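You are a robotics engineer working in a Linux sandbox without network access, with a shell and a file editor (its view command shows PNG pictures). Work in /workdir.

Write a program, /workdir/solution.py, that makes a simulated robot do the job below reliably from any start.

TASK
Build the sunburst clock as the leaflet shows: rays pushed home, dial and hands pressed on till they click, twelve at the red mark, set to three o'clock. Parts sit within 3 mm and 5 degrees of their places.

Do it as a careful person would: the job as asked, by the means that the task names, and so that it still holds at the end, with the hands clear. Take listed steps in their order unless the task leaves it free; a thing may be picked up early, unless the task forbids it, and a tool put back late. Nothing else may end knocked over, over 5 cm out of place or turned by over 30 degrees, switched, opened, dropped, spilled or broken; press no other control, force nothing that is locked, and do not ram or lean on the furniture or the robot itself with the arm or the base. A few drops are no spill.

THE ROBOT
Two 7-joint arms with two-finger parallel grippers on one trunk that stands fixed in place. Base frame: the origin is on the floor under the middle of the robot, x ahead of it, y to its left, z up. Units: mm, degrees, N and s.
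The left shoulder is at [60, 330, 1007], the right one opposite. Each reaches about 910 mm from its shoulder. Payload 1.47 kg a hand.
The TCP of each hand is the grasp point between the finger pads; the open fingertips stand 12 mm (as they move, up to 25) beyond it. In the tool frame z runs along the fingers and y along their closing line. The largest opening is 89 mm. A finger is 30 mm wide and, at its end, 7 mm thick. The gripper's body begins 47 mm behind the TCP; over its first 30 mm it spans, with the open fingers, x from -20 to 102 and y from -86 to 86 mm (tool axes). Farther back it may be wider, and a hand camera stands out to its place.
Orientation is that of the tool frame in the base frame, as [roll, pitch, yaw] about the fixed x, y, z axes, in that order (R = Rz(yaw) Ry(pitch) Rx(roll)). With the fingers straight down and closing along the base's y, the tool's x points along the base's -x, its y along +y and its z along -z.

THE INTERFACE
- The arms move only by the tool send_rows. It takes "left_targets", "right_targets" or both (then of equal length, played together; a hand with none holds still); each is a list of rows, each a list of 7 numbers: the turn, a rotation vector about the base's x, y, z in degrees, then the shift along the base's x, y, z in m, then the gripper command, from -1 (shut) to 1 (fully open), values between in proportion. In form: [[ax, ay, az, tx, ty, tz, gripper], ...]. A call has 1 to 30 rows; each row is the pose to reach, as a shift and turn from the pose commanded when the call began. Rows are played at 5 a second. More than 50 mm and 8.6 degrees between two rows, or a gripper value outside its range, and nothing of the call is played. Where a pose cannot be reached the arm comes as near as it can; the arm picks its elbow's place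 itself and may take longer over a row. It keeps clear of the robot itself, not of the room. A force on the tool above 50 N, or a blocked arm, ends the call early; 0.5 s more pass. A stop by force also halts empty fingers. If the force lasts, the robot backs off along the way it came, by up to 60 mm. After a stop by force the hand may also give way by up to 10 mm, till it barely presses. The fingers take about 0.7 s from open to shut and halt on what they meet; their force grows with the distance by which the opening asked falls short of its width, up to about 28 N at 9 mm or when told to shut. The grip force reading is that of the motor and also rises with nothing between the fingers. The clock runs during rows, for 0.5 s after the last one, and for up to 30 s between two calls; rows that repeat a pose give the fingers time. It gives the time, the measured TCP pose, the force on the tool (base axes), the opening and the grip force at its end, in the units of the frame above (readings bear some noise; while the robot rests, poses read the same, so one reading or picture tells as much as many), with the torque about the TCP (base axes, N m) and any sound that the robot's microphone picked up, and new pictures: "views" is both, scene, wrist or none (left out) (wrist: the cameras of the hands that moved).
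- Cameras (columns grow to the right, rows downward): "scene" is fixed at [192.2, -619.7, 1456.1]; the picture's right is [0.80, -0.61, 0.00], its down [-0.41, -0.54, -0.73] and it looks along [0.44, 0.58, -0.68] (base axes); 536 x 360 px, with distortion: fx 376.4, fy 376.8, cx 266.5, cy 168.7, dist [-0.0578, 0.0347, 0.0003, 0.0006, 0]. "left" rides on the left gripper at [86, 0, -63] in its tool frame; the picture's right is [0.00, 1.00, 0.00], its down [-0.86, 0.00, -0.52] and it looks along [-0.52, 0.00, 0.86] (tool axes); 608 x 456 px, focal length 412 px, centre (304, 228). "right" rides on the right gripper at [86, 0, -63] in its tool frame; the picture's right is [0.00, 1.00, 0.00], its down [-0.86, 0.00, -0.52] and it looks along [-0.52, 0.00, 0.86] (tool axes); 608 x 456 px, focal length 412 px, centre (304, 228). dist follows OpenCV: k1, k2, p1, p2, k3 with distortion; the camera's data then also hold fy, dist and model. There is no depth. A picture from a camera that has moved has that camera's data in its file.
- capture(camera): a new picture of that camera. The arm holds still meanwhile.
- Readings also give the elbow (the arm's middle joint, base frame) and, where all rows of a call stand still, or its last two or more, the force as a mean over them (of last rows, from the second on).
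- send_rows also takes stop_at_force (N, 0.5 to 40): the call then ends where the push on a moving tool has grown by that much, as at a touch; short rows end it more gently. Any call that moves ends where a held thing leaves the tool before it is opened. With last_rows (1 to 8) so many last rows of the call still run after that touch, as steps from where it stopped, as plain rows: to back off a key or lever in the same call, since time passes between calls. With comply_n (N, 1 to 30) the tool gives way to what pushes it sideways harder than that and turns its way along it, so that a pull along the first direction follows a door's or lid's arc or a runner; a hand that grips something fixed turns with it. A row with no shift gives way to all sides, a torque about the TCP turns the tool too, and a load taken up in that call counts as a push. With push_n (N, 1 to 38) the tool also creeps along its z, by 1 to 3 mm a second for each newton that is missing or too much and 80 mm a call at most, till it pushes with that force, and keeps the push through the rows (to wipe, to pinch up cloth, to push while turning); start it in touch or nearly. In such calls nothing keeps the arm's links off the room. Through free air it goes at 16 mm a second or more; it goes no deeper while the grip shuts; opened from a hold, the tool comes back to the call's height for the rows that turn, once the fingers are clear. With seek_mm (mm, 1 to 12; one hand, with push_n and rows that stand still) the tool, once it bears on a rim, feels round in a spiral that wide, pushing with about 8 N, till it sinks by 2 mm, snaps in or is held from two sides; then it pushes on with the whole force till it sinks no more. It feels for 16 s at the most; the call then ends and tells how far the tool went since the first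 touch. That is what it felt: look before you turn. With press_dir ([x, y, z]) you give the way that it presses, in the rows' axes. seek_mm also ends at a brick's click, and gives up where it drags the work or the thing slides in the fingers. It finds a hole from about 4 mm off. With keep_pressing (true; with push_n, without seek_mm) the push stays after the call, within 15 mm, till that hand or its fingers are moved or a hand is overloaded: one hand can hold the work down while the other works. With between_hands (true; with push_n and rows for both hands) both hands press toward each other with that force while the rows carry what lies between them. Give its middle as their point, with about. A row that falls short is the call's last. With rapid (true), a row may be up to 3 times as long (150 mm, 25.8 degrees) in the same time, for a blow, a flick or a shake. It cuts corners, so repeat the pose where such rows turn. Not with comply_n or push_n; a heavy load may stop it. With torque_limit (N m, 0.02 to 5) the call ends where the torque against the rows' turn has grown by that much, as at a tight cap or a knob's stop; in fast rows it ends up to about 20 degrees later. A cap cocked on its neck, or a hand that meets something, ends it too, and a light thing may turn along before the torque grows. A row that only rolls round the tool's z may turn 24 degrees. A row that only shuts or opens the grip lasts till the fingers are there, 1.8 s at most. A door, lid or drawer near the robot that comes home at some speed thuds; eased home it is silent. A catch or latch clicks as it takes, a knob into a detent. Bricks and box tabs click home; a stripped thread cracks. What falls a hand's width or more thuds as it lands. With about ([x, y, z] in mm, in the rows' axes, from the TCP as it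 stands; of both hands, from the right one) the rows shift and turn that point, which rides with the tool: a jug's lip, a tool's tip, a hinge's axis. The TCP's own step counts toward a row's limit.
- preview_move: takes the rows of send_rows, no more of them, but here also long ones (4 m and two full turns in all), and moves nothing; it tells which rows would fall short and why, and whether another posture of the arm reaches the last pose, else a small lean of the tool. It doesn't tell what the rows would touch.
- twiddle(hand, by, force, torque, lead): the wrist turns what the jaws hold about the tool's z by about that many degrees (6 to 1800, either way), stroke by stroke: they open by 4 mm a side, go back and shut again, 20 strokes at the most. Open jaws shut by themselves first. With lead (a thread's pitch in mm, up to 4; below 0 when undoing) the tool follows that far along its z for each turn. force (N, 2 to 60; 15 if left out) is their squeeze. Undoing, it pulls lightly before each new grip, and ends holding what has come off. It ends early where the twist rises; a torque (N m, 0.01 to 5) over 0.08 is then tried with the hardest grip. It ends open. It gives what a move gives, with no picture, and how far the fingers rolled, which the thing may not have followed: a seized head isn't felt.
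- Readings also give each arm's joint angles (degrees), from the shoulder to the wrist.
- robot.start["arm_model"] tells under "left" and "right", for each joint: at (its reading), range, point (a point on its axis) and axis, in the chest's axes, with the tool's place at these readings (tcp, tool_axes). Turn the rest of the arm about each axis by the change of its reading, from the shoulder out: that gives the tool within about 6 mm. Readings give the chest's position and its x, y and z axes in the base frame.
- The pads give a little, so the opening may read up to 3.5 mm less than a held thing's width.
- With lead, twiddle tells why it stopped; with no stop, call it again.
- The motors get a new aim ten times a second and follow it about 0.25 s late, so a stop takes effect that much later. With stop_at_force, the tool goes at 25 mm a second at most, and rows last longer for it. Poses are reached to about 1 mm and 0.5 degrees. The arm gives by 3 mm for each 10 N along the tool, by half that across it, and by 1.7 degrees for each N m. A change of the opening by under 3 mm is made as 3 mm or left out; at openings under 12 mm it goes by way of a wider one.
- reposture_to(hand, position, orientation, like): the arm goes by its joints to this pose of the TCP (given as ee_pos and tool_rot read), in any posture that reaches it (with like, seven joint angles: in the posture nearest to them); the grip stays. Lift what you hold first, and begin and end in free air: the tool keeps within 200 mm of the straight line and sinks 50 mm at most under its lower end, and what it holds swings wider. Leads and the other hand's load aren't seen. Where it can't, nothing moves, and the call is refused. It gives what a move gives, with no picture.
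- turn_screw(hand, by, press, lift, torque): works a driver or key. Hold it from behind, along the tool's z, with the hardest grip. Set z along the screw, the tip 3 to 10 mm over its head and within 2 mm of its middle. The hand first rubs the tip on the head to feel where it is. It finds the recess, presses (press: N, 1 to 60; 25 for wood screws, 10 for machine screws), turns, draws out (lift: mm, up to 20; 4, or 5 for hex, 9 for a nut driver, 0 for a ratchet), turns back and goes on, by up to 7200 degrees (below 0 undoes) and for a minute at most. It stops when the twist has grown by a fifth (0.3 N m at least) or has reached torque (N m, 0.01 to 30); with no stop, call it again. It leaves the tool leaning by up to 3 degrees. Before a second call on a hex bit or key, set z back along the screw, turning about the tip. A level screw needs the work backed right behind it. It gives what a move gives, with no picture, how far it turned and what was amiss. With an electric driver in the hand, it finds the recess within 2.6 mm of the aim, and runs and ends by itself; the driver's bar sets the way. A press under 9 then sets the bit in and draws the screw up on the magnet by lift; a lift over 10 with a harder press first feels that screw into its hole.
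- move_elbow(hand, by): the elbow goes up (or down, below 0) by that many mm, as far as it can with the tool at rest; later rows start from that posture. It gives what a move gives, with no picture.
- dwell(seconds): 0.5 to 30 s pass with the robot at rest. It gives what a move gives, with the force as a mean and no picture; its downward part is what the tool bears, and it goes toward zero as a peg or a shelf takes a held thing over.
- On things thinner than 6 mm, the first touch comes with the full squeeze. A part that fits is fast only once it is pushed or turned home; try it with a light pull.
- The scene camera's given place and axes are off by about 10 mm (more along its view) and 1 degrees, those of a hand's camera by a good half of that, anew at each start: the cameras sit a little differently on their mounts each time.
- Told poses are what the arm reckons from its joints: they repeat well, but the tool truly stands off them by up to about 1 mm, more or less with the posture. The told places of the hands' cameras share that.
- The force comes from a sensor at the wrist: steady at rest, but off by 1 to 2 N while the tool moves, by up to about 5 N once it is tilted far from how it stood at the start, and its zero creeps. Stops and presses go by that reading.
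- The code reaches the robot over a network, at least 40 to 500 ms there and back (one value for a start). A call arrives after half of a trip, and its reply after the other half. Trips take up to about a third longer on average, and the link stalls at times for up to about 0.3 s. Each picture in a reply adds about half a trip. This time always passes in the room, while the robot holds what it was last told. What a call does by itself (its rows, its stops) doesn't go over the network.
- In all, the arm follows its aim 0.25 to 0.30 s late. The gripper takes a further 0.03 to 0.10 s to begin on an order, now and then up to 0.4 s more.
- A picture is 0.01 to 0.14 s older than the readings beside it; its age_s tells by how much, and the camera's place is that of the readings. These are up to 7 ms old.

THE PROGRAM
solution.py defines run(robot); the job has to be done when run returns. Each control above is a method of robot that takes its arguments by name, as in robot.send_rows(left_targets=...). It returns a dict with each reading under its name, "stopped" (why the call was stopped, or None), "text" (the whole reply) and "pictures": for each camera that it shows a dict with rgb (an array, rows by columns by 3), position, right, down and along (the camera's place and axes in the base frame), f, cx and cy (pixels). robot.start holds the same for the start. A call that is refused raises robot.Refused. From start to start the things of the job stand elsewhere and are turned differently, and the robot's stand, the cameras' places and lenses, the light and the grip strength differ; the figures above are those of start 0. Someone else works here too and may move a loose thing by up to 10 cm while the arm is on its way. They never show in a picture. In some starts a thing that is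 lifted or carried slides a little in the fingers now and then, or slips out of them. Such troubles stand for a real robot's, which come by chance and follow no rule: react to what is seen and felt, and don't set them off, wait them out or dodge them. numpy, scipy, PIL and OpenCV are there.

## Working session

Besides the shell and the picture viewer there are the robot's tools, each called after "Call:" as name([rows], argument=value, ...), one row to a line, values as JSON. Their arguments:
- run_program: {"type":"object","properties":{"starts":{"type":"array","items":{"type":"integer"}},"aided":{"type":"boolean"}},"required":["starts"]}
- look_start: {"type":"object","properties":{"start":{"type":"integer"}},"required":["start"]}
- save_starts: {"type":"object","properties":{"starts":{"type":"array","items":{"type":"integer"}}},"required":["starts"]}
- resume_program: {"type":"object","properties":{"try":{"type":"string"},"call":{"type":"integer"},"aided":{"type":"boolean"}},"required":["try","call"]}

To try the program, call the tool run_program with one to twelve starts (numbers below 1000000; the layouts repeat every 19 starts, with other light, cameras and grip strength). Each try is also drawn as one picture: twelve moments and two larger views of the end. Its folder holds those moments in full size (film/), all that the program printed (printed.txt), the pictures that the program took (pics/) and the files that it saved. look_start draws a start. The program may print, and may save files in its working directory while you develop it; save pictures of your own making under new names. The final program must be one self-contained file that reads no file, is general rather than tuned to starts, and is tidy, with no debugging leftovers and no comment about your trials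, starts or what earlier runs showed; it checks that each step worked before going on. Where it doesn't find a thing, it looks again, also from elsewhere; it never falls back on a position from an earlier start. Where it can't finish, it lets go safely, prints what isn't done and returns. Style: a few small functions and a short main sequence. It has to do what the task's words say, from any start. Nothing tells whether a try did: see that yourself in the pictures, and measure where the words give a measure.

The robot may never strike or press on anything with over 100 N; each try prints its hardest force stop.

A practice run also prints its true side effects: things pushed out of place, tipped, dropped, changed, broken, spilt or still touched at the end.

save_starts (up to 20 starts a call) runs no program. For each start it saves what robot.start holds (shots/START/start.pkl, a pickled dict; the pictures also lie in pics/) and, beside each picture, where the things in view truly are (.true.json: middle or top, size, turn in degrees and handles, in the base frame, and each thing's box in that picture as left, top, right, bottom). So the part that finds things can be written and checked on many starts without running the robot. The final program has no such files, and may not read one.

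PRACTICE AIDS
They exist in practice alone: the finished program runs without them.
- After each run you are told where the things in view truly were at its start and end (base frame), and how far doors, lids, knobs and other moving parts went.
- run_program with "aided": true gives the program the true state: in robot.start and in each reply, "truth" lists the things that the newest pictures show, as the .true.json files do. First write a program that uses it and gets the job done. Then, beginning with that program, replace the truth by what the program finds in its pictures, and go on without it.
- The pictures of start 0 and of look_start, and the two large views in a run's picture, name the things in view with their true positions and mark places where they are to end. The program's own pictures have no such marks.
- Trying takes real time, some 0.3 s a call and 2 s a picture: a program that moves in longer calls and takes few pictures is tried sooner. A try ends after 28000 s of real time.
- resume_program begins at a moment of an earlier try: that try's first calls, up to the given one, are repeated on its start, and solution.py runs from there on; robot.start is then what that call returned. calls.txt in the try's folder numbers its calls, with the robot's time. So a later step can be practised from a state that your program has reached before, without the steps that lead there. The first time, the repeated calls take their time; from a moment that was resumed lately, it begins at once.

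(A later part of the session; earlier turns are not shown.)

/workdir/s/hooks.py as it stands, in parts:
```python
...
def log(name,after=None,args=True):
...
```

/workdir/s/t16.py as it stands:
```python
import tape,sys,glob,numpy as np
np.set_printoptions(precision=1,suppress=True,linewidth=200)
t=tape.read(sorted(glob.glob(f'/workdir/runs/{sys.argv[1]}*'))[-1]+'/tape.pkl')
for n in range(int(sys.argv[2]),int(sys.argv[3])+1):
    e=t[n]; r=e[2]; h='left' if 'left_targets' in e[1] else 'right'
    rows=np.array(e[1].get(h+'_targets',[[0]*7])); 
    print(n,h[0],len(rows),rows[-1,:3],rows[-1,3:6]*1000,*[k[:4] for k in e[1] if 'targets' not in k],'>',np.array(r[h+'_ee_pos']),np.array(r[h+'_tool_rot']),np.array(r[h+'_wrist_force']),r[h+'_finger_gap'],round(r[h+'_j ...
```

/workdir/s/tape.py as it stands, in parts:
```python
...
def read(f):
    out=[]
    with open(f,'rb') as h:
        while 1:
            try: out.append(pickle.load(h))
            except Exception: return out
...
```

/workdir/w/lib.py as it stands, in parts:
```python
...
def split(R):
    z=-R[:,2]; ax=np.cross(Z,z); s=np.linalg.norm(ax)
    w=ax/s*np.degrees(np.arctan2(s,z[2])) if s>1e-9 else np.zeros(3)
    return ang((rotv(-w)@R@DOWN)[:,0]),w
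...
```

```bash
cd /workdir/s; cat > t17.py <<'E'
import tape,sys,glob,re,numpy as np
for d in sorted(glob.glob('/workdir/runs/02[45]*')):
    L=open(d+'/log.txt').read().split('\n'); t=None
    for i,l in enumerate(L):
        if re.search(r'set_right .* dial',l) and 'close_on' in L[i+1]:
            t=t or tape.read(d+'/tape.pkl'); h0=float(re.search(r' h(\S+)',l)[1]); n=int(L[i+1].split()[0]); arm=L[i+1].split()[2]
            nx=next(x for x in L[i+1:] if 'see dial' in x); h1=float(re.search(r' h(\S+)',nx)[1]); m=int(nx.split()[0])
            k=next(k for k in range(n+1,m) if t[k][2][arm+'_finger_gap']>30)
            y0,y1=t[n][2][arm+'_tool_rot'][2],t[k][2][arm+'_tool_rot'][2]; w=lambda a:round((a+180)%360-180,1)
            D=[x['yaw']+90 for x in t[m][2]['truth'] if 'drum' in x['name']]
            print(d[-7:],n,arm,'gap',t[n][2][arm+'_finger_gap'],'dial',h0,h1,'drum',D and w(D[0]),'tool turn',w(y1-y0),'extra',w(h1-h0-y1+y0),'rel before',round((h0-y0)%180,1),'after',round((h1-y1)%180,1),'calls',k-n)
E
python t17.py; python t16.py 025_start65 877 884; python - <<'E'
import tape
t=tape.read('/workdir/runs/025_start65/tape.pkl'); print(t[879][2]['text'][:900]); print(t[881][2]['text'][:500])
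E
```

```text
_start1 36 right gap 21.2 dial 138.9 -130.4 drum -124.0 tool turn 96.2 extra -5.5 rel before 164.3 after 158.8 calls 2
_start1 45 right gap 21.2 dial -130.4 -126.6 drum -125.0 tool turn 5.6 extra -1.8 rel before 29.8 after 28.0 calls 9
start65 783 left gap 22.1 dial -17.6 136.3 drum 137.0 tool turn 153.9 extra 0.0 rel before 87.3 after 87.3 calls 2
start65 801 left gap 21.1 dial 136.3 135.0 drum 137.0 tool turn 0.2 extra -1.5 rel before 164.2 after 162.7 calls 11
start67 801 left gap 21.6 dial -82.5 -45.5 drum -45.0 tool turn 37.0 extra 0.0 rel before 147.1 after 147.1 calls 2
start67 809 left gap 21.3 dial -45.5 -47.5 drum -45.0 tool turn 0.4 extra -2.4 rel before 165.8 after 163.4 calls 10
start72 752 right gap 22.0 dial -145.6 -169.9 drum -169.0 tool turn -24.4 extra 0.1 rel before 179.9 after 0.0 calls 2
start72 760 right gap 21.6 dial -169.9 -172.2 drum -170.0 tool turn 0.0 extra -2.3 rel before 168.1 after 165.8 calls 9
start74 885 right gap 21.9 dial -38.4 -165.3 drum -165.0 tool turn -126.5 extra -0.4 rel before 47.0 after 46.6 calls 2
start74 899 right gap 21.2 dial -165.2 -168.3 drum -165.0 tool turn 0.7 extra -3.8 rel before 163.6 after 159.8 calls 11
start74 922 right gap 20.7 dial -168.2 -169.0 drum -166.0 tool turn 2.8 extra -3.6 rel before 161.8 after 158.2 calls 10
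start74 939 left gap 21.9 dial -169.0 -168.4 drum -165.0 tool turn 3.4 extra -2.8 rel before 44.0 after 41.2 calls 9
start74 955 right gap 20.7 dial -168.4 -168.6 drum -166.0 tool turn 3.1 extra -3.3 rel before 162.0 after 158.7 calls 9
877 l 1 [0. 0. 0.] [0. 0. 0.] > [728.  418.4 765.3] [-179.6    2.2   -2.2] [ 0.9  0.2 -0.2] 14.1 14 
878 l 2 [0. 0. 0.] [ 0.   0.  61.5] > [727.5 418.3 826.4] [-179.7    2.3   -2.3] [ 0.6 -0.2 -0.5] 14.1 13 
879 l 17 [  2.6  -1.5 138.5] [-126.6 -377.1    6.9] > [606.1  56.6 833.4] [-179.6    0.   130.9] [ 0.5  0.2 -0.3] 14.1 175 
880 l 2 [0. 0. 0.] [0. 0. 0.] > [606.3  57.  833.1] [-179.6   -0.1  130.8] [ 0.9  0.2 -0.5] 14.1 175 
881 l 28 [0. 0. 0.] [  0.    0.  -77.4] stop > [607.1  59.5 803.6] [-179.1    0.   130.3] [ 1.5  0.9 -0.7] 14.1 175 
882 l 1 [0. 0. 0.] [0. 0. 0.] > [607.2  59.8 803.7] [-179.2   -0.1  130.4] [ 1.6  1.7 -0.4] 28.0 175 
883 l 2 [-0.  0. -0.] [ 0.   0.  56.7] > [606.4  59.1 861.5] [-179.3    0.2  130.3] [ 1.   0.4 -0.4] 28.0 174 
884 l 11 [ 0.6 -0.4  0. ] [-86.4 360.9  98.5] > [520.1 420.8 959.1] [-179.6    0.1  130.3] [ 0.8  0.3 -0.5] 28.0 120 
clock: 1718.3
left_ee_pos: [606.1, 56.6, 833.4]
left_tool_rot: [-179.6, 0.0, 130.9]
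left_wrist_force: [0.5, 0.2, -0.3]
left_wrist_torque: [-0.01, 0.05, 0.01]
left_finger_gap: 14.1
left_finger_force: 28.1
left_joint angles: [175.4, -42.9, -139.0, 89.0, -30.6, 60.0, 175.3]
left_elbow: [291.0, 314.0, 1194.9]
left hand out of reach, approached as far as the arm can: row 17 (row 17: joint 1, 7 at its end (1 is at the shoulder); short by 16.0 mm and 6.0 degrees)
right_ee_pos: [520.0, -420.4, 960.3]
right_tool_rot: [179.8, -0.1, 34.9]
right_wrist_force: [-0.1, -0.3, -0.6]
right_wrist_torque: [0.04, -0.06, -0.03]
right_finger_gap: 41.9
right_finger_force: 0.1
right_joint angles: [-107.7, -1.2, 96.3, 118.0, 1.3, 61.7, -46.9]
right_elbow: [113.0, -335.1, 1300.1]
left joints allow a turn about the tool's z of: [360.0, 0.0]
chest position: [0.1, -0.2, 1007.1]
chest axes: [[1.0, 0.0, 0.0], [0.0, 1.0,
clock: 1721.6
left_ee_pos: [607.1, 59.5, 803.6]
left_tool_rot: [-179.1, 0.0, 130.3]
left_wrist_force: [1.5, 0.9, -0.7]
left_wrist_torque: [-0.03, 0.07, 0.02]
left_finger_gap: 14.1
left_finger_force: 27.6
left_joint angles: [175.3, -45.8, -139.8, 89.7, -32.4, 57.1, 175.3]
left_elbow: [299.9, 316.1, 1183.1]
left hand out of reach, approached as far as the arm can: row 7 (row 7: joint 1, 7 at its end (1 is at the shoulder); short by 5.0 mm and 1.0 degrees)
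right_ee_pos: [520.0, -420.2, 960.3]
rightTraceback (most recent call last):
  File "/workdir/s/t17.py", line 7, in <module>
    nx=next(x for x in L[i+1:] if 'see dial' in x); h1=float(re.search(r' h(\S+)',nx)[1]); m=int(nx.split()[0])
StopIteration
```

```bash
cd /workdir; wc -l s/*.py; cat s/a_base.py s/b_shapes.py
```

```text
  260 s/a_base.py
   93 s/b_shapes.py
  229 s/c_vision.py
  170 s/d_survey.py
   32 s/dev.py
  122 s/e_handling.py
  152 s/f_rays.py
  148 s/g_face.py
   65 s/hooks.py
   43 s/rp.py
   19 s/t1.py
   32 s/t10.py
   12 s/t11.py
   22 s/t12.py
   20 s/t13.py
    9 s/t14.py
   11 s/t15.py
    7 s/t16.py
   11 s/t17.py
   22 s/t2.py
   57 s/t3.py
   19 s/t4.py
   22 s/t5.py
    9 s/t6.py
   14 s/t7.py
   15 s/t8.py
   10 s/t9.py
   72 s/tape.py
   43 s/z_main.py
 1740 total
"""Builds the sunburst clock: walnut rays, brass rods, dial, hour hand, minute hand.

Lengths are in mm, angles in degrees, forces in N, places in the base frame.
"""
from contextlib import suppress
from dataclasses import dataclass, field
from itertools import chain, product

import cv2
import numpy as np
from scipy import fft, ndimage
from scipy.optimize import least_squares
from scipy.spatial.transform import Rotation


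class Setback(Exception):
    """A step did not work; it may be tried again."""


# ---------------------------------------------------------------- geometry

UP = np.array([0.0, 0.0, 1.0])
FLIP = np.diag([1.0, -1.0, -1.0])


def turn(vector):
    return Rotation.from_rotvec(vector, degrees=True).as_matrix()


def turn_vector(axes):
    return Rotation.from_matrix(axes).as_rotvec(degrees=True)


def spin(angle):
    return turn(angle * UP)


def along(heading):
    return spin(heading)[:, 0]


def heading_of(vector):
    return np.degrees(np.arctan2(vector[1], vector[0]))


def wrap(angle, period=360):
    return (angle + period / 2) % period - period / 2


def unit(vectors):
    return vectors / np.maximum(np.linalg.norm(vectors, axis=-1, keepdims=True), 1e-9)


def apart(a, b):
    """Distance seen from above."""
    return np.linalg.norm(np.asarray(a)[..., :2] - np.asarray(b)[..., :2], axis=-1)


def at_height(point, z):
    return np.array([point[0], point[1], z])


def tilt_of(normal):
    """Rotation vector that takes the vertical to this direction."""
    return unit(np.cross(UP, normal)) * np.degrees(np.arccos(np.clip(normal[2], -1, 1)))


def tool_axes(camera_side, lean=0.0, toward=0.0):
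    """Fingers down and leaning toward a heading, with the camera on the given side."""
    return turn(-lean * along(toward + 90)) @ spin(camera_side) @ FLIP


def heading_and_tilt(axes):
    tilt = tilt_of(axes[:, 2])
    return heading_of(turn(-tilt) @ axes[:, 0]), tilt


class Pose:
    def __init__(self, place, axes):
        self.place, self.axes = np.array(place, float), axes
        self.score = 0.0

    @property
    def heading(self):
        return heading_of(self.axes[:, 0])

    def __call__(self, points):
        return self.place + np.asarray(points, float) @ self.axes.T

    def __matmul__(self, other):
        return Pose(self(other.place), self.axes @ other.axes)

    def inverse(self):
        return Pose(-self.place @ self.axes, self.axes.T)

    def local(self, points):
        return (points - self.place) @ self.axes

    def nudged(self, change):
        """Shifted by change[:3] and turned by change[3:], in its own axes."""
        return Pose(self(change[:3]), self.axes @ turn(change[3:]))

    def shifted(self, shift):
        return Pose(self.place + shift, self.axes)


# ---------------------------------------------------------------- the robot

CAMERA_PLACE = np.array([86.0, 0.0, -63.0])
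CAMERA_AXES = Rotation.from_matrix([[0, 1, 0], [-0.8566, 0, -0.5161], [-0.5161, 0, 0.8566]]).as_matrix()
CAMERA_SLANT = 31.0
WIDE_OPEN = 88.8
STILL = (np.zeros(3), np.zeros(3))


def fingertip(gap):
    """How far the fingertips stand beyond the TCP."""
    return np.interp(gap, [0, 24, 50, 70, 89], [24.6, 25.5, 23.0, 19.0, 12.6])


class Arm:
    """One arm with its gripper and camera. Both arms share the dict of readings and the list of sounds."""

    def __init__(self, robot, name, readings, sounds):
        self.robot, self.name, self.readings, self.sounds = robot, name, readings, sounds
        self.side = 1 if name == "left" else -1
        self.shoulder = np.array([60.0, 330.0 * self.side, 1007.0])
        self.partner = None
        self.opening = WIDE_OPEN
        self.mount = np.zeros(6)
        self.wound = self.outward(self.tcp) + self.side * self.read("joint angles")[6]
        self.track_heading()

    def read(self, key):
        return np.array(self.readings[f"{self.name}_{key}"], float)

    @property
    def tcp(self):
        return self.read("ee_pos")

    @property
    def pose(self):
        return Pose(self.tcp, Rotation.from_euler("xyz", self.read("tool_rot"), degrees=True).as_matrix())

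    @property
    def gap(self):
        return float(self.read("finger_gap"))

    def outward(self, point):
        return heading_of(point - self.shoulder)

    def reaches(self, point, fingers):
        """Can the fingers get down to this point on the table, pointing that way?"""
        lean = np.degrees(np.arcsin(fingers @ along(self.outward(point))))
        return apart(point, self.shoulder) <= np.interp(lean, [-45, 0, 20, 30, 40, 50], [470, 715, 795, 825, 850, 868])

    def track_heading(self):
        """Keeps the camera's side as an angle that counts whole turns."""
        self.wound += wrap(heading_and_tilt(self.pose.axes @ FLIP)[0] - self.wound)

    def rows(self, steps):
        grip = self.opening / WIDE_OPEN * 2 - 1
        return {f"{self.name}_targets": [[*map(float, rotation), *map(float, shift / 1000), grip]
                                         for rotation, shift in steps]}

    def play(self, steps, **options):
        """Plays (turn, shift) steps. True if they ran to their end."""
        reply = self.robot.send_rows(**self.rows(steps), **options)
        self.readings.update(reply)
        self.sounds.append(str(reply.get("heard")))
        self.track_heading()
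        return not reply["stopped"]

    def move(self, goal):
        """Goes straight to a pose, turning the wrist the way round that its joint allows. True if it got there."""
        heading, tilt = heading_and_tilt(goal.axes @ FLIP)
        heading = self.wound + wrap(heading - self.wound)
        twist = heading - self.outward(goal.place)
        if abs(twist) > 195 and abs(heading - self.wound) > 15:
            heading -= 360 * np.sign(twist)
        for _ in range(3):
            start = self.pose
            shift, swing, leaning = goal.place - start.place, heading - self.wound, tilt_of(-start.axes[:, 2])
            count = int(max(np.linalg.norm(shift) / 35, (abs(swing) + np.linalg.norm(tilt - leaning)) / 8.4)) + 1
            parts = np.arange(1, count + 1)[:20] / count
            ways = [turn(leaning + (tilt - leaning) * t) @ tool_axes(self.wound + swing * t) for t in parts]
            if not self.play([(turn_vector(way @ start.axes.T), shift * t) for way, t in zip(ways, parts)]):
                return False
            missed = np.linalg.norm(start.place + shift * parts[-1] - self.tcp)
            if count <= 20 and missed < 4 or missed > 12:
                return missed < 4 and abs(heading - self.wound) < 4
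        return False

    def go(self, goal):
        if not self.move(goal):
            raise Setback(f"the {self.name} hand did not get where it was sent")

    def ease(self, goal, **options):
        """A short move that ends slowly. True if it ran to its end."""
        shift, rotation = goal.place - self.tcp, turn_vector(goal.axes @ self.pose.axes.T)
        count = min(int(max(np.linalg.norm(shift), np.linalg.norm(rotation)) / 3) + 2, 28)
        parts = [*(1 - np.linspace(1, 0, count + 1)[1:] ** 2), 1]
        return self.play([(rotation * t, shift * t) for t in parts], **options)

    def settle(self, goal):
        """A short move that is corrected until the readings match."""
        for _ in range(3):
            if not self.ease(goal):
                raise Setback(f"the {self.name} hand was stopped")
            if np.linalg.norm(goal.place - self.tcp) < 0.7:
                return

    def feel(self, goal):
        """A short move that ends at a touch. Gives the way that was left."""
        self.ease(goal, stop_at_force=4)
        return np.linalg.norm(goal.place - self.tcp)

    def probe(self, tool, way, offsets):
        """Tries to advance from a pose, shifted by one offset after another. True once nothing is in the way."""
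        for offset in offsets:
            self.settle(tool.shifted(offset))
            idle = self.steady_force()
            if self.ease(self.pose.shifted(way), stop_at_force=6) and (idle - self.steady_force()) @ unit(way) < 1.5:
                return True
            self.ease(self.pose.shifted(-way))
        return False

    def jaws(self, opening):
        self.opening = opening
        self.play([STILL])

    def grip(self, kind):
        self.jaws(0)
        if not -3.5 < self.gap - kind.width < 4:
            raise Setback(f"the fingers missed the {kind.name}")

    def steady_force(self):
        self.play([STILL] * 2)
        return self.read("wrist_force")

    def view(self):
        self.play([STILL], views="wrist")
        return View(self.readings["pictures"][self.name], self, (self, self.partner))

    def look_at(self, point, distance, axes):
        self.move(Pose(point - axes @ (CAMERA_AXES[2] * distance + CAMERA_PLACE), axes))
        return self.view()

    def look_down(self, point, height):
        self.opening = WIDE_OPEN
        return self.look_at(point, height, tool_axes(0, CAMERA_SLANT, 0))

    def rise(self, z):
        if self.tcp[2] < z - 3:
            self.go(Pose(at_height(self.tcp, z), self.pose.axes))

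    def park(self):
        place = np.array([520, 420 * self.side, 960])
        if np.linalg.norm(place - self.tcp) > 10:
            self.move(Pose(place, tool_axes(self.wound)))

# ---------------------------------------------------------------- the parts

EDGE, TICK, ANY_COLOUR = 0, 1, 2    # an edge of the part's colour, a thin dark line, an edge of any colour


def turned(profile, axis):
    """Surface points of a convex body of revolution, from (position, radius) pairs."""
    angles = np.arange(32) * np.pi / 16
    points = np.array([(s, r * np.cos(a), r * np.sin(a)) for s, r in profile for a in angles])
    return np.roll(points, axis, 1)


def slab(sections, bevel=0.0, z=0.0):
    """Corners of a convex bar, from (x, half width, half thickness) sections."""
    return np.array([(x, a * (w - i), z + b * (t - j)) for x, w, t in sections
                     for a in (1, -1) for b in (1, -1) for i, j in ((0, bevel), (bevel, 0))], float)


def strokes(starts, ends, count, z=0.0, sort=EDGE):
    """Rows of (point, direction, sort of line) along straight lines."""
    return np.array([(*(a + (b - a) * t), z, *unit(b - a), 0, sort)
                     for a, b in zip(np.array(starts, float), np.array(ends, float))
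                     for t in np.linspace(0.12, 0.88, count)])


def polygon(corners, count, z=0.0):
    return strokes(corners, np.roll(corners, -1, 0), count, z)


def face(sections, count, z):
    """The rim of a flat top, from (x, half width) sections."""
    return polygon([*sections, *[(x, -w) for x, w in sections[::-1]]], count, z)


def ring(radius, z, count):
    return np.array([(*(radius * along(a) + z * UP), *along(a + 90), 0) for a in np.arange(count) * 360 / count])


def ticks(headings, inner, outer, count):
    ways = np.array([along(a)[:2] for a in headings])
    return strokes(ways * inner, ways * outer, count, sort=TICK)


@dataclass(eq=False)
class Kind:
    """A sort of part. Its origin is on the line where it is gripped, its x axis points to its tip or red mark."""
    name: str
    looks: list             # (colour that sets it off from its ground, its rough height over the table there)
    doubt: tuple            # of a first guess at its shift and turn
    plain: float            # the score from which it counts as seen
    count: int = 4          # guesses to follow up in one picture
    pieces: tuple = ()      # convex bodies, seen by their outline
    lines: np.ndarray = field(default_factory=lambda: np.zeros((0, 7)))
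    red: float = 0          # radius of its red mark
    width: float = 0        # where it is gripped
    opening: float = 0      # of the jaws that go round it
    grip: float = 0         # height of the gripped point over the origin
    under: float = 0        # how far the fingers may go under the origin
    home: float = 0         # rays: radius of the origin when pushed home; else its height over the drum
    lying: float = 0        # rays: height of the origin when lying on the table
    sag: float = 0          # rays: tilt when lying on the table


RUDDY, YELLOW, NOT_GREEN, DARK = (1, -2, 1), (0, 1, -1), (1, -1, 0), (-0.3, -0.3, -0.3)
DRUM_HEIGHT = 24
BALL = [(41 - 9 * np.cos(a), 9 * np.sin(a)) for a in np.linspace(0, np.pi, 15)]
DOME = [(0, 7.0), (6, 7.0), (7.5, 6.3), (9, 4.4), (10, 1.5)]
DRUM_MARKS = np.vstack([polygon([(28, 28), (-28, 28), (-28, -28), (28, -28)], 14),
                        polygon([(59, 0), (34, 11), (34, -11)], 7)])
DIAL_MARKS = np.vstack([ticks([30, 60, 120, 150, 210, 240, 300, 330], 42, 59, 6), ticks([90, 180, 270], 52, 59, 3),
                        polygon([(48.5, 0), (59.5, 4), (59.5, -4)], 3)])

DRUM = Kind("drum", [(None, DRUM_HEIGHT)], (4, 4, 4, 0.3, 0.3, 3), 0.75, red=43, width=9.9, opening=36,
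            lines=np.vstack([DRUM_MARKS, ring(61.5, -0.5, 48)]))
DIAL = Kind("dial", [(None, 20)], (5, 5, 6, 8, 6, 3), 0.75, red=56, width=21.5, opening=42, grip=6, home=4,
            lines=np.vstack([DIAL_MARKS, ring(61.5, 1.0, 48)]))
WALNUT = Kind("walnut ray", [(RUDDY, 20), (DARK, 7)], (4, 4, 6, 2, 3, 3), 0.62, 10,
              width=24, opening=36, under=13, home=98, lying=4.5,
              lines=np.vstack([face([(-35.7, 6.3), (0, 11.8), (38, 6.8), (75.7, 1.8)], 10, 4.3),
                               strokes([(-59.8, 4.8), (-38, -4.8), (-59.8, -4.8)],
                                       [(-38, 4.8), (-59.8, -4.8), (-59.8, 4.8)], 10, 2.5, ANY_COLOUR)]))
ROD = Kind("brass rod", [(YELLOW, 14)], (4, 4, 6, 2, 4, 3), 0.6, 14,
           width=12.4, opening=22, under=11, home=100, lying=7.0, sag=2.8,
           pieces=[turned(profile, 0) for profile in (
               [(-64, 1.5), (-62, 3), (-40, 3)], [(-40, 5), (-35.5, 5), (-32.5, 2.5)], [(-32.5, 2.5), (33, 2.5)],
               [(-12.5, 2.5), (-9, 6.2), (9, 6.2), (12.5, 2.5)], BALL)])
HOUR = Kind("hour hand", [(NOT_GREEN, 8), (DARK, 0)], (3, 3, 2, 2, 2, 4), 0.7,
            width=15.6, opening=32, grip=5, home=14.5,
            pieces=[turned([(0, 7.8), (8, 7.8)], 2), slab([(6, 2.3, 0.6), (23.5, 4.5, 0.6), (39, 0.2, 0.6)], z=4)])
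MINUTE = Kind("minute hand", [(NOT_GREEN, 8), (DARK, 0)], (3, 3, 2, 2, 2, 4), 0.7,
              width=14, opening=32, grip=5, home=22.5,
              pieces=[turned(DOME, 2), slab([(6, 2, 0.6), (33, 3.2, 0.6), (56, 0.2, 0.6)], z=4)])
```

```bash
cd /workdir; cat s/c_vision.py s/d_survey.py
```

```text
# ---------------------------------------------------------------- seeing


def hull_of(pixels):
    return cv2.convexHull(pixels.astype(np.float32), returnPoints=False)[:, 0]


def depth_in(corners, pixels):
    """How far pixels lie inside a convex outline."""
    sides = unit(np.roll(corners, -1, 0) - corners)
    normals = np.stack([-sides[:, 1], sides[:, 0]])
    return (pixels @ normals - (corners * normals.T).sum(1)).min(1)


def sample(image, pixels):
    pixels = pixels.astype(np.float32)
    return cv2.remap(image, pixels[..., 0], pixels[..., 1], cv2.INTER_LINEAR)


class View:
    """A wrist camera's picture and the pose of the tool that took it. Fingers of the listed arms are masked."""

    def __init__(self, picture, arm, masked):
        self.picture = picture
        self.rgb = np.asarray(picture["rgb"], np.float32)
        self.focal = picture["f"]
        self.centre = np.array([picture["cx"], picture["cy"]]) - 0.5
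        self.tool = arm.pose
        self.set_mount(arm.mount)
        self.tone = np.log(self.rgb + 16)
        gx, gy = (ndimage.gaussian_filter(self.tone, (1, 1, 0), order) for order in ((0, 1, 0), (1, 0, 0)))
        self.slopes = gx + 1j * gy
        square = ndimage.gaussian_filter((self.slopes ** 2).sum(2), 0.7)
        self.grain = square / (abs(square) + 0.04 ** 2)
        self.clear = np.pad(np.ones(np.array(square.shape) - 4, np.float32), 2)
        for hand, side in product(masked, (1, -1)):
            self.hide(hand.pose([(x, side * (hand.gap / 2 + y), fingertip(hand.gap) - back) for x in (15, -15)
                                 for back, thick in ((0, 7), (20, 14), (60, 24)) for y in (0, thick)]))

    def set_mount(self, mount):
        self.place = self.tool(CAMERA_PLACE + mount[:3])
        self.axes = turn(mount[3:]) @ CAMERA_AXES @ self.tool.axes.T

    def hide(self, corners):
        """Leaves out what lies behind a convex body."""
        if ((corners - self.place) @ self.axes[2]).min() > 20:
            pixels = self.project(corners)
            outline = np.rint(pixels[hull_of(pixels)]).astype(np.int32)
            cv2.fillConvexPoly(self.clear, outline, 0)
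            cv2.polylines(self.clear, [outline], True, 0, 4)
            self.grain *= self.clear

    def project(self, points):
        seen = (points - self.place) @ self.axes.T
        return self.centre + self.focal * seen[..., :2] / np.maximum(seen[..., 2:], 1.0)

    def sight(self, pixel):
        return (pixel - self.centre) / self.focal @ self.axes[:2] + self.axes[2]

    def on_level(self, pixel, z):
        sight = self.sight(pixel)
        return self.place + sight * (z - self.place[2]) / min(sight[2], -0.05)

    def shading(self, tint):
        """Points across each edge to the side that has more of a colour."""
        slope = self.slopes @ np.array(tint, np.float32)
        return slope / np.hypot(abs(slope), 0.025) * self.clear

    def colour(self, points, tint):
        return np.median(sample(self.tone, self.project(points)[None])[0] @ tint)

    def outline(self, kind, pose):
        """Rows of (point, direction, sort of line) that should show, in the part's axes."""
        hulls = [piece[hull_of(self.project(pose(piece)))] for piece in kind.pieces]
        flat = [self.project(pose(hull)) for hull in hulls]
        step = max(2.0, self.focal * 1.5 / np.linalg.norm(pose.place - self.place))
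        rows = [kind.lines]
        for hull, corners in zip(hulls, flat):
            way = np.r_[0, np.cumsum(np.linalg.norm(np.roll(corners, -1, 0) - corners, axis=1))]
            stops = np.linspace(0, way[-1], int(min(way[-1] / step, 200)) + 4)[1:-1]
            i = np.searchsorted(way, stops) - 1
            sides = (np.roll(hull, -1, 0) - hull)[i]
            points = hull[i] + sides * ((stops - way[i]) / (way[i + 1] - way[i]))[:, None]
            pixels, free = self.project(pose(points)), np.ones(len(points), bool)
            for other in flat:
                if other is not corners:
                    free &= depth_in(other, pixels) < -1
            rows.append(np.c_[points, unit(sides), 0 * stops][free])
        return np.vstack(rows)

    def trace(self, rows, pose):
        """Pixels and inward normals of an outline."""
        pixels = self.project(pose(rows[:, :3]))
        ahead = unit(self.project(pose(rows[:, :3] + 0.1 * rows[:, 3:6])) - pixels)
        return pixels, np.stack([-ahead[:, 1], ahead[:, 0]], 1)

    def edges(self, rows, pose, reach):
        """The outline's points that have an edge within reach, with that edge's pixels and normals."""
        pixels, normals = self.trace(rows, pose)
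        across = np.arange(-reach - 3, reach + 3.1, 0.5)
        line = pixels[:, None] + across[:, None] * normals[:, None]
        sideways = normals[:, None, ::-1] * [1, -1]
        profile = sum(sample(self.rgb, line + k * sideways) for k in (-1.5, -0.5, 0.5, 1.5)) / 4
        slope = np.linalg.norm(ndimage.gaussian_filter1d(profile, 1.6, 1, 1), axis=2) * 2
        dip = ndimage.gaussian_filter1d(profile.mean(2), 3.0, 1, 2) * 12
        strength = np.where(rows[:, 6:] == TICK, dip, slope)
        best = np.argmax((strength * (1 - 0.4 * (across / (reach + 1)) ** 2))[:, 6:-6], 1) + 6
        before, peak, after = (strength[np.arange(len(best)), best + k] for k in (-1, 0, 1))
        offset = across[best] + 0.25 * np.clip((before - after) / np.minimum(before - 2 * peak + after, -1e-6), -2, 2)
        found = pixels + offset[:, None] * normals
        good = (peak > 0.03 * (profile.mean((1, 2)) + 16)) & (sample(self.clear, found[None])[0] > 0.9)
        return rows[good, :3], found[good], normals[good]

    def agreement(self, kind, pose, tint=None):
        """Near 1 where edges (of that colour, if one is given) run along the whole outline, near 0 by chance."""
        rows = self.outline(kind, pose)
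        pixels, normals = self.trace(rows[rows[:, 6] == EDGE] if tint else rows, pose)
        flow, power = (self.shading(tint), 1) if tint else (self.grain, 2)
        votes = sample(np.dstack([flow.real, flow.imag]), pixels[None])[0] @ [1, 1j]
        shown = max(sample(self.clear, pixels[None]).sum(), 0.6 * len(pixels))
        return (votes * (normals @ [1, -1j]) ** power).real.sum() / shown

    def red_heading(self, kind, place):
        """Where the red mark lies round a drum or dial."""
        headings = np.arange(0, 360, 2.0)
        points = place + kind.red * np.array([along(a) for a in headings])
        red, green, blue = sample(self.rgb, self.project(points)[None])[0].T
        redness = (red - 2 * green + blue) / (red + green + blue + 40)
        return headings[np.argmax(ndimage.gaussian_filter1d(redness, 1.5, mode="wrap"))]


def misses(view, seen, pose):
    points, pixels, normals = seen
    return ((view.project(pose(points)) - pixels) * normals).sum(1)


def refine(views, kind, guess, doubt, start):
    """Draws a pose onto the pictures' edges. Doubt: how far its shift and turn may be off."""
    change = np.array(start, float)
    stiffness = 1 / np.square(doubt, dtype=float)
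    widest = np.clip(2.5 * views[-1].focal / np.linalg.norm(guess.place - views[-1].place), 2, 5)
    for reach in np.rint(2 * np.interp(range(5), [0, 3], [widest, 2])) / 2:
        pose = guess.nudged(change)
        seen = [view.edges(view.outline(kind, pose), pose, reach) for view in views]

        def errors(trial):
            moved = guess.nudged(trial)
            return np.concatenate([misses(view, s, moved) for view, s in zip(views, seen)])

        slopes = np.array([(errors(change + d) - errors(change)) * 100 for d in np.eye(6) / 100]).T
        for _ in range(3):
            error = errors(change)
            weight = 1 / (1 + (error * 4 / reach) ** 2) / reach ** 2
            change -= np.linalg.solve(slopes.T @ (slopes * weight[:, None]) + np.diag(stiffness),
                                      slopes.T @ (weight * error) + stiffness * change)
    pose = guess.nudged(change)
    pose.score = min(view.agreement(kind, pose) for view in views)
    return pose


def crossing(views, place, pixel):
    """Where the last view's sight line through a pixel passes the first view's through a place, or its level."""
    first, last = views[0], views[-1]
    ways = np.c_[unit(last.sight(pixel)), unit(first.place - place), np.zeros(3)]
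    level = last.on_level(pixel, place[2])
    if first is last or abs(ways[:, 0] @ ways[:, 1]) > 0.98:
        return level
    return level + ways[:, 0] * np.linalg.lstsq(ways, place - level, rcond=None)[0][0]


def locate(views, kind, guess, doubt, tries=3):
    """Finds a part near a guess, first by sliding its outline over the last picture."""
    view = views[-1]
    span = 2 * int(max(doubt[:2]) * view.focal / np.linalg.norm(guess.place - view.place)) + 2
    shifts = np.array(list(product(range(-span, span + 1, 2), repeat=2)))
    soft = np.pad(ndimage.gaussian_filter(view.grain, 1.0), 1)
    rows = view.outline(kind, guess)[::1 if kind.red else 2]
    yaws = 3.0 * np.arange(-(2 * doubt[5] // 3), 2 * doubt[5] // 3 + 1)
    options = []
    for pitch, yaw in product((-20, -10, 0, 10, 20) if doubt[4] > 8 else (0,), yaws):
        pixels, normals = view.trace(rows, guess.nudged(np.array([0, 0, 0, 0, pitch, yaw])))
        at = np.clip(np.rint(pixels + shifts[:, None] + 1).astype(int), 0, np.array(soft.shape[::-1]) - 1)
        votes = (soft[at[..., 1], at[..., 0]] @ (normals @ [1, -1j]) ** 2).real
        place = crossing(views, guess.place, view.project(guess.place) + shifts[np.argmax(votes)])
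        options.append((votes.max(), np.r_[(place - guess.place) @ guess.axes, 0, pitch, yaw]))
    options.sort(key=lambda option: -option[0])
    return max((refine(views, kind, guess, doubt, start) for _, start in options[:tries]), key=lambda pose: pose.score)


def candidates(view, kind, tint, z, count):
    """Likely poses of a part anywhere in a picture taken from straight above."""
    flow, power = (view.shading(tint), 1) if tint else (view.grain, 2)
    soft = ndimage.gaussian_filter(flow, 1.0)[::2, ::2]
    size = [fft.next_fast_len(n + 60) for n in soft.shape]
    spectrum = fft.fft2(soft, size)
    middle = view.on_level(view.centre, z)
    rows = view.outline(kind, Pose(middle, np.eye(3)))
    rows = rows[rows[:, 6] == EDGE] if tint else rows
    headings = np.arange(0, 90 if kind.red else 360, 4.0)
    votes = []
    for heading in headings:
        pixels, normals = view.trace(rows, Pose(middle, spin(heading)))
        at = np.rint((pixels - view.centre) / 2).astype(int)
        stencil = np.zeros(size, np.complex64)
        np.add.at(stencil, (at[:, 1] % size[0], at[:, 0] % size[1]), (normals @ [1, 1j]) ** power / len(rows))
        votes.append(fft.ifft2(spectrum * fft.fft2(stencil).conj()).real[:soft.shape[0], :soft.shape[1]])
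    best, which = np.max(votes, 0), np.argmax(votes, 0)
    peaks = np.argwhere((best == ndimage.maximum_filter(best, 7)) & (best > 0.15))
    for peak in sorted(peaks, key=lambda peak: -best[tuple(peak)])[:count]:
        place = view.on_level(2.0 * peak[::-1], z)
        yield Pose(place, spin(view.red_heading(kind, place) if kind.red else headings[which[tuple(peak)]]))


def overlaps(part, other):
    return (abs(part.local(other.place)[:2]) < [50, 7]).all()


def detect(view, kind, table, slack=0.0):
    """The parts of a kind that a picture from straight above shows, best first."""
    found, kept = [], []
    for tint, height in kind.looks:
        for guess in candidates(view, kind, tint, table + height, kind.count):
            found.append(locate([view], kind, guess, kind.doubt, 1))
            found[-1].score = (found[-1].score + view.agreement(kind, found[-1], tint)) / 2
    for pose in sorted(found, key=lambda pose: -pose.score):
        if pose.score > kind.plain - slack and not any(overlaps(other, pose) for other in kept):
            kept.append(pose)
    return kept

# ---------------------------------------------------------------- finding things

SWEEP = 182
GRID = np.stack(np.meshgrid(np.arange(400, 1000, 4.0), np.arange(-800, 600, 4.0), 0.0, indexing="ij"), -1)[:, :, 0]
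FINGER_EDGES = Kind("fingers", [], (9, 9, 4, 1, 1, 1), 0.5, lines=np.array([
    (*((a + (b - a) * t) * [1, side, 1]), *(unit(b - a) * [1, side, 1]), 0)
    for side in (1, -1) for t in np.linspace(0.1, 0.9, 10)
    for a, b in np.array([[(-11, 44.58, 10.61), (11, 44.58, 10.61)], [(-14.55, 44.58, -9.4), (-14.55, 44.58, 6.6)],
                          [(15.17, 47.6, 10.34), (15.17, 51.1, 10.34)], [(15.98, 51.42, -3.4), (15.98, 51.42, 8.6)]])]))


def has_click(sounds):
    return any("snap" in sound or "click" in sound for sound in sounds)


class Job:
    """The arms and what is known of the room."""

    def __init__(self, robot):
        readings, self.sounds = dict(robot.start), []   # what was heard since a part last went on the spindle
        self.left, self.right = (Arm(robot, name, readings, self.sounds) for name in ("left", "right"))
        self.left.partner, self.right.partner = self.right, self.left
        self.table = 730.0                              # its height, measured with the cameras' mounts
        self.clock = Pose([650, 0, 754], np.eye(3))     # middle of the drum's top, x toward the red mark
        self.spot = None                                # where the clock has room to turn
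        self.lanes = {}                                 # headings from which the rays go in
        self.filled = set()                             # sockets that a ray has gone into
        self.nudged = set()                             # those of them whose ray has just been pushed again
        self.placed = []                                # parts on the spindle, from the bottom up

    def nearer_arm(self, point):
        """The arm on that side; the other makes room."""
        arm = self.left if point[1] > 0 else self.right
        arm.partner.park()
        return arm

    def clicked(self, kind):
        return kind in self.placed[:-1] or has_click(self.sounds)


def expect(views, kind, guess, doubt):
    pose = locate(views, kind, guess, doubt)
    if pose.score < 0.5:
        raise Setback(f"the {kind.name} is not where it was")
    return pose


def sightings(job, arm, kind, wanted):
    """Places where a part seems to be, from one outlook after another."""
    for x, y in product((685, 590, 780), (250, 470, 20)):
        view = arm.look_down(np.array([x, y * arm.side, job.table]), 470)
        found = [pose for pose in detect(view, kind, job.table, 0.08) if wanted(view, pose)]
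        if kind.lying:
            found.sort(key=lambda pose: (pose.score < kind.plain, apart(pose.place, job.clock.place)))
        yield from (pose.place for pose in found[:4])


def find(job, arm, kind, hints=(), wanted=lambda view, pose: True, height=250):
    """Gives a view of a part from straight above, and its pose."""
    for place in chain(hints, sightings(job, arm, kind, wanted)):
        view = arm.look_down(place, height)
        for pose in detect(view, kind, job.table):
            if wanted(view, pose) and apart(pose.place, place) < 0.25 * height:
                return view, pose
    raise Setback(f"no {kind.name} is in sight")


def level(job, pose):
    return Pose(at_height(pose.place, job.table + DRUM_HEIGHT), spin(pose.heading))


def see_drum(job, arm):
    """Finds the drum anew. Gives a view from above."""
    view, drum = find(job, arm, DRUM, [job.clock.place], height=370)
    job.clock = level(job, expect([view], DRUM, level(job, drum), (2, 2, 0.3, 0.1, 0.1, 1)))
    return view


def see_fingers(arm, views):
    """A view of the open fingers against the brightest of several backgrounds, and their edges in it."""
    view = View({**views[0].picture, "rgb": np.max([v.rgb for v in views], 0)}, arm, ())
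    fits = [locate([view], FINGER_EDGES, view.tool.nudged([0, 0, z, 0, 0, 0]), FINGER_EDGES.doubt, 1)
            for z in range(-16, 17, 4)]
    return view, view.edges(FINGER_EDGES.lines, max(fits, key=lambda fit: fit.score), 2)


def calibrate(job, arm):
    """Works out how the camera sits on the hand, from the drum and the fingertips. Gives the table's height."""
    drum = find(job, arm, DRUM, [job.clock.place], height=400)[1]
    job.clock, outward = drum, arm.outward(drum.place)
    views = [arm.look_at(drum.place + aside * along(outward + 90), distance, tool_axes(outward, 25, outward))
             for distance, aside in ((320, 0), (220, 65), (220, -65), (150, 0))]
    marks = [view.edges(DRUM_MARKS, expect([view], DRUM, drum, (8, 8, 12, 1, 1, 3)), 2) for view in views]
    fingers, tips = see_fingers(arm, views)

    def errors(values):
        for view in (*views, fingers):
            view.set_mount(values[:6])
        pose = drum.nudged([*values[6:9], 0, 0, values[9]])
        return np.concatenate([*(misses(view, seen, pose) / 2 for view, seen in zip(views, marks)),
                               misses(fingers, tips, fingers.tool), values[:3] / 50])

    fit = least_squares(errors, least_squares(errors, np.zeros(10)).x, loss="cauchy", f_scale=0.3)
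    if np.percentile(abs(fit.fun), 80) > 0.5 or len(tips[0]) < 40:
        raise Setback(f"the {arm.name} camera's pictures do not agree")
    arm.mount = fit.x[:6]
    return drum(fit.x[6:9])[2] - DRUM_HEIGHT


def bare_table(view, table):
    """Which cells of the grid show plain wood."""
    red, green, blue = ndimage.gaussian_filter(view.tone, (1.5, 1.5, 0)).transpose(2, 0, 1)
    wood = (green - blue < 0.42) & ((red > 5.55) | (red - green > 0.02) & (green - blue > 0.08) & (green > 4.1))
    return sample(wood * view.clear, view.project(GRID + table * UP)) > 0.5


def room_in(cells):
    return 4.0 * ndimage.distance_transform_edt(cells)


def value_at(cells, point):
    return cells.flat[np.argmin(apart(GRID, point))]


def from_rod(points, rod):
    """Distance of points from a rod's middle line, seen from above."""
    x, y, _ = np.moveaxis(Pose(rod.place, spin(rod.heading)).local(points), -1, 0)
    return np.hypot(x - np.clip(x, -64, 50), y)


def survey(job):
    """Gives the cells of bare table and the rods that lie on it."""
    views = []
    for arm, stations in ((job.right, (-20, -245, -470)), (job.left, (60, 300))):
        arm.partner.park()
        views += [arm.look_down(np.array([685, y, job.table]), 470) for y in stations]
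    see_drum(job, job.left)
    return read_table(job, views)


def read_table(job, views):
    bare = np.any([bare_table(view, job.table) for view in views], 0) | (apart(GRID, job.clock.place) < 80)
    labels = ndimage.label(ndimage.binary_opening(bare, np.ones((3, 3))))[0]
    bare = labels == value_at(labels, job.clock.place)
    holes = ndimage.label(~bare)[0]
    bare |= np.bincount(holes.ravel())[holes] < 15
    rods = [rod for view in views[:3] for rod in detect(view, ROD, job.table)]
    return bare, [rod for rod in rods if value_at(room_in(~bare), rod.place) < 30]


def choose_spot(job, bare, rods):
    """Picks the place to work at, and the headings from which the rays can be laid before the drum."""
    x = GRID[..., 0]
    front = np.median([x[np.argmax(column), 0] for column in bare.T if column.any()])
    free = bare | (x < front + 12)
    near_rod = np.any([np.zeros_like(bare), *(from_rod(GRID, rod) < 22 for rod in rods)], 0)
    cleared = room_in(free | ndimage.binary_closing(free, np.ones((9, 9))) & near_rod)
    merit = np.minimum(cleared, SWEEP + 8) * 10 + 2 * np.minimum(room_in(free), SWEEP + 16)
    merit -= 0.3 * abs(x - 600) + 0.2 * abs(GRID[..., 1])
    for arm, lane in ((job.left, 60), (job.right, -75)):
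        merit -= 20 * np.maximum(apart(GRID + 135 * along(lane), arm.shoulder) - 685, 0)
        merit -= 20 * np.maximum(apart(GRID, arm.shoulder) - (700 if arm is job.left else 750), 0)
    job.spot = GRID.reshape(-1, 3)[np.argmax(merit - 1e6 * (x < front + 80))]
    for arm, kind, reach in ((job.left, WALNUT, 208), (job.right, ROD, 188)):
        def worth(lane):
            room = value_at(cleared, job.spot + reach * along(lane))
            strain = max(apart(job.spot + 135 * along(lane), arm.shoulder) - 695, 0)
            return min(room, 16) - 0.1 * abs(abs(lane) - 75) - strain
        job.lanes[kind] = max(arm.side * np.arange(40, 96, 5), key=worth)
```

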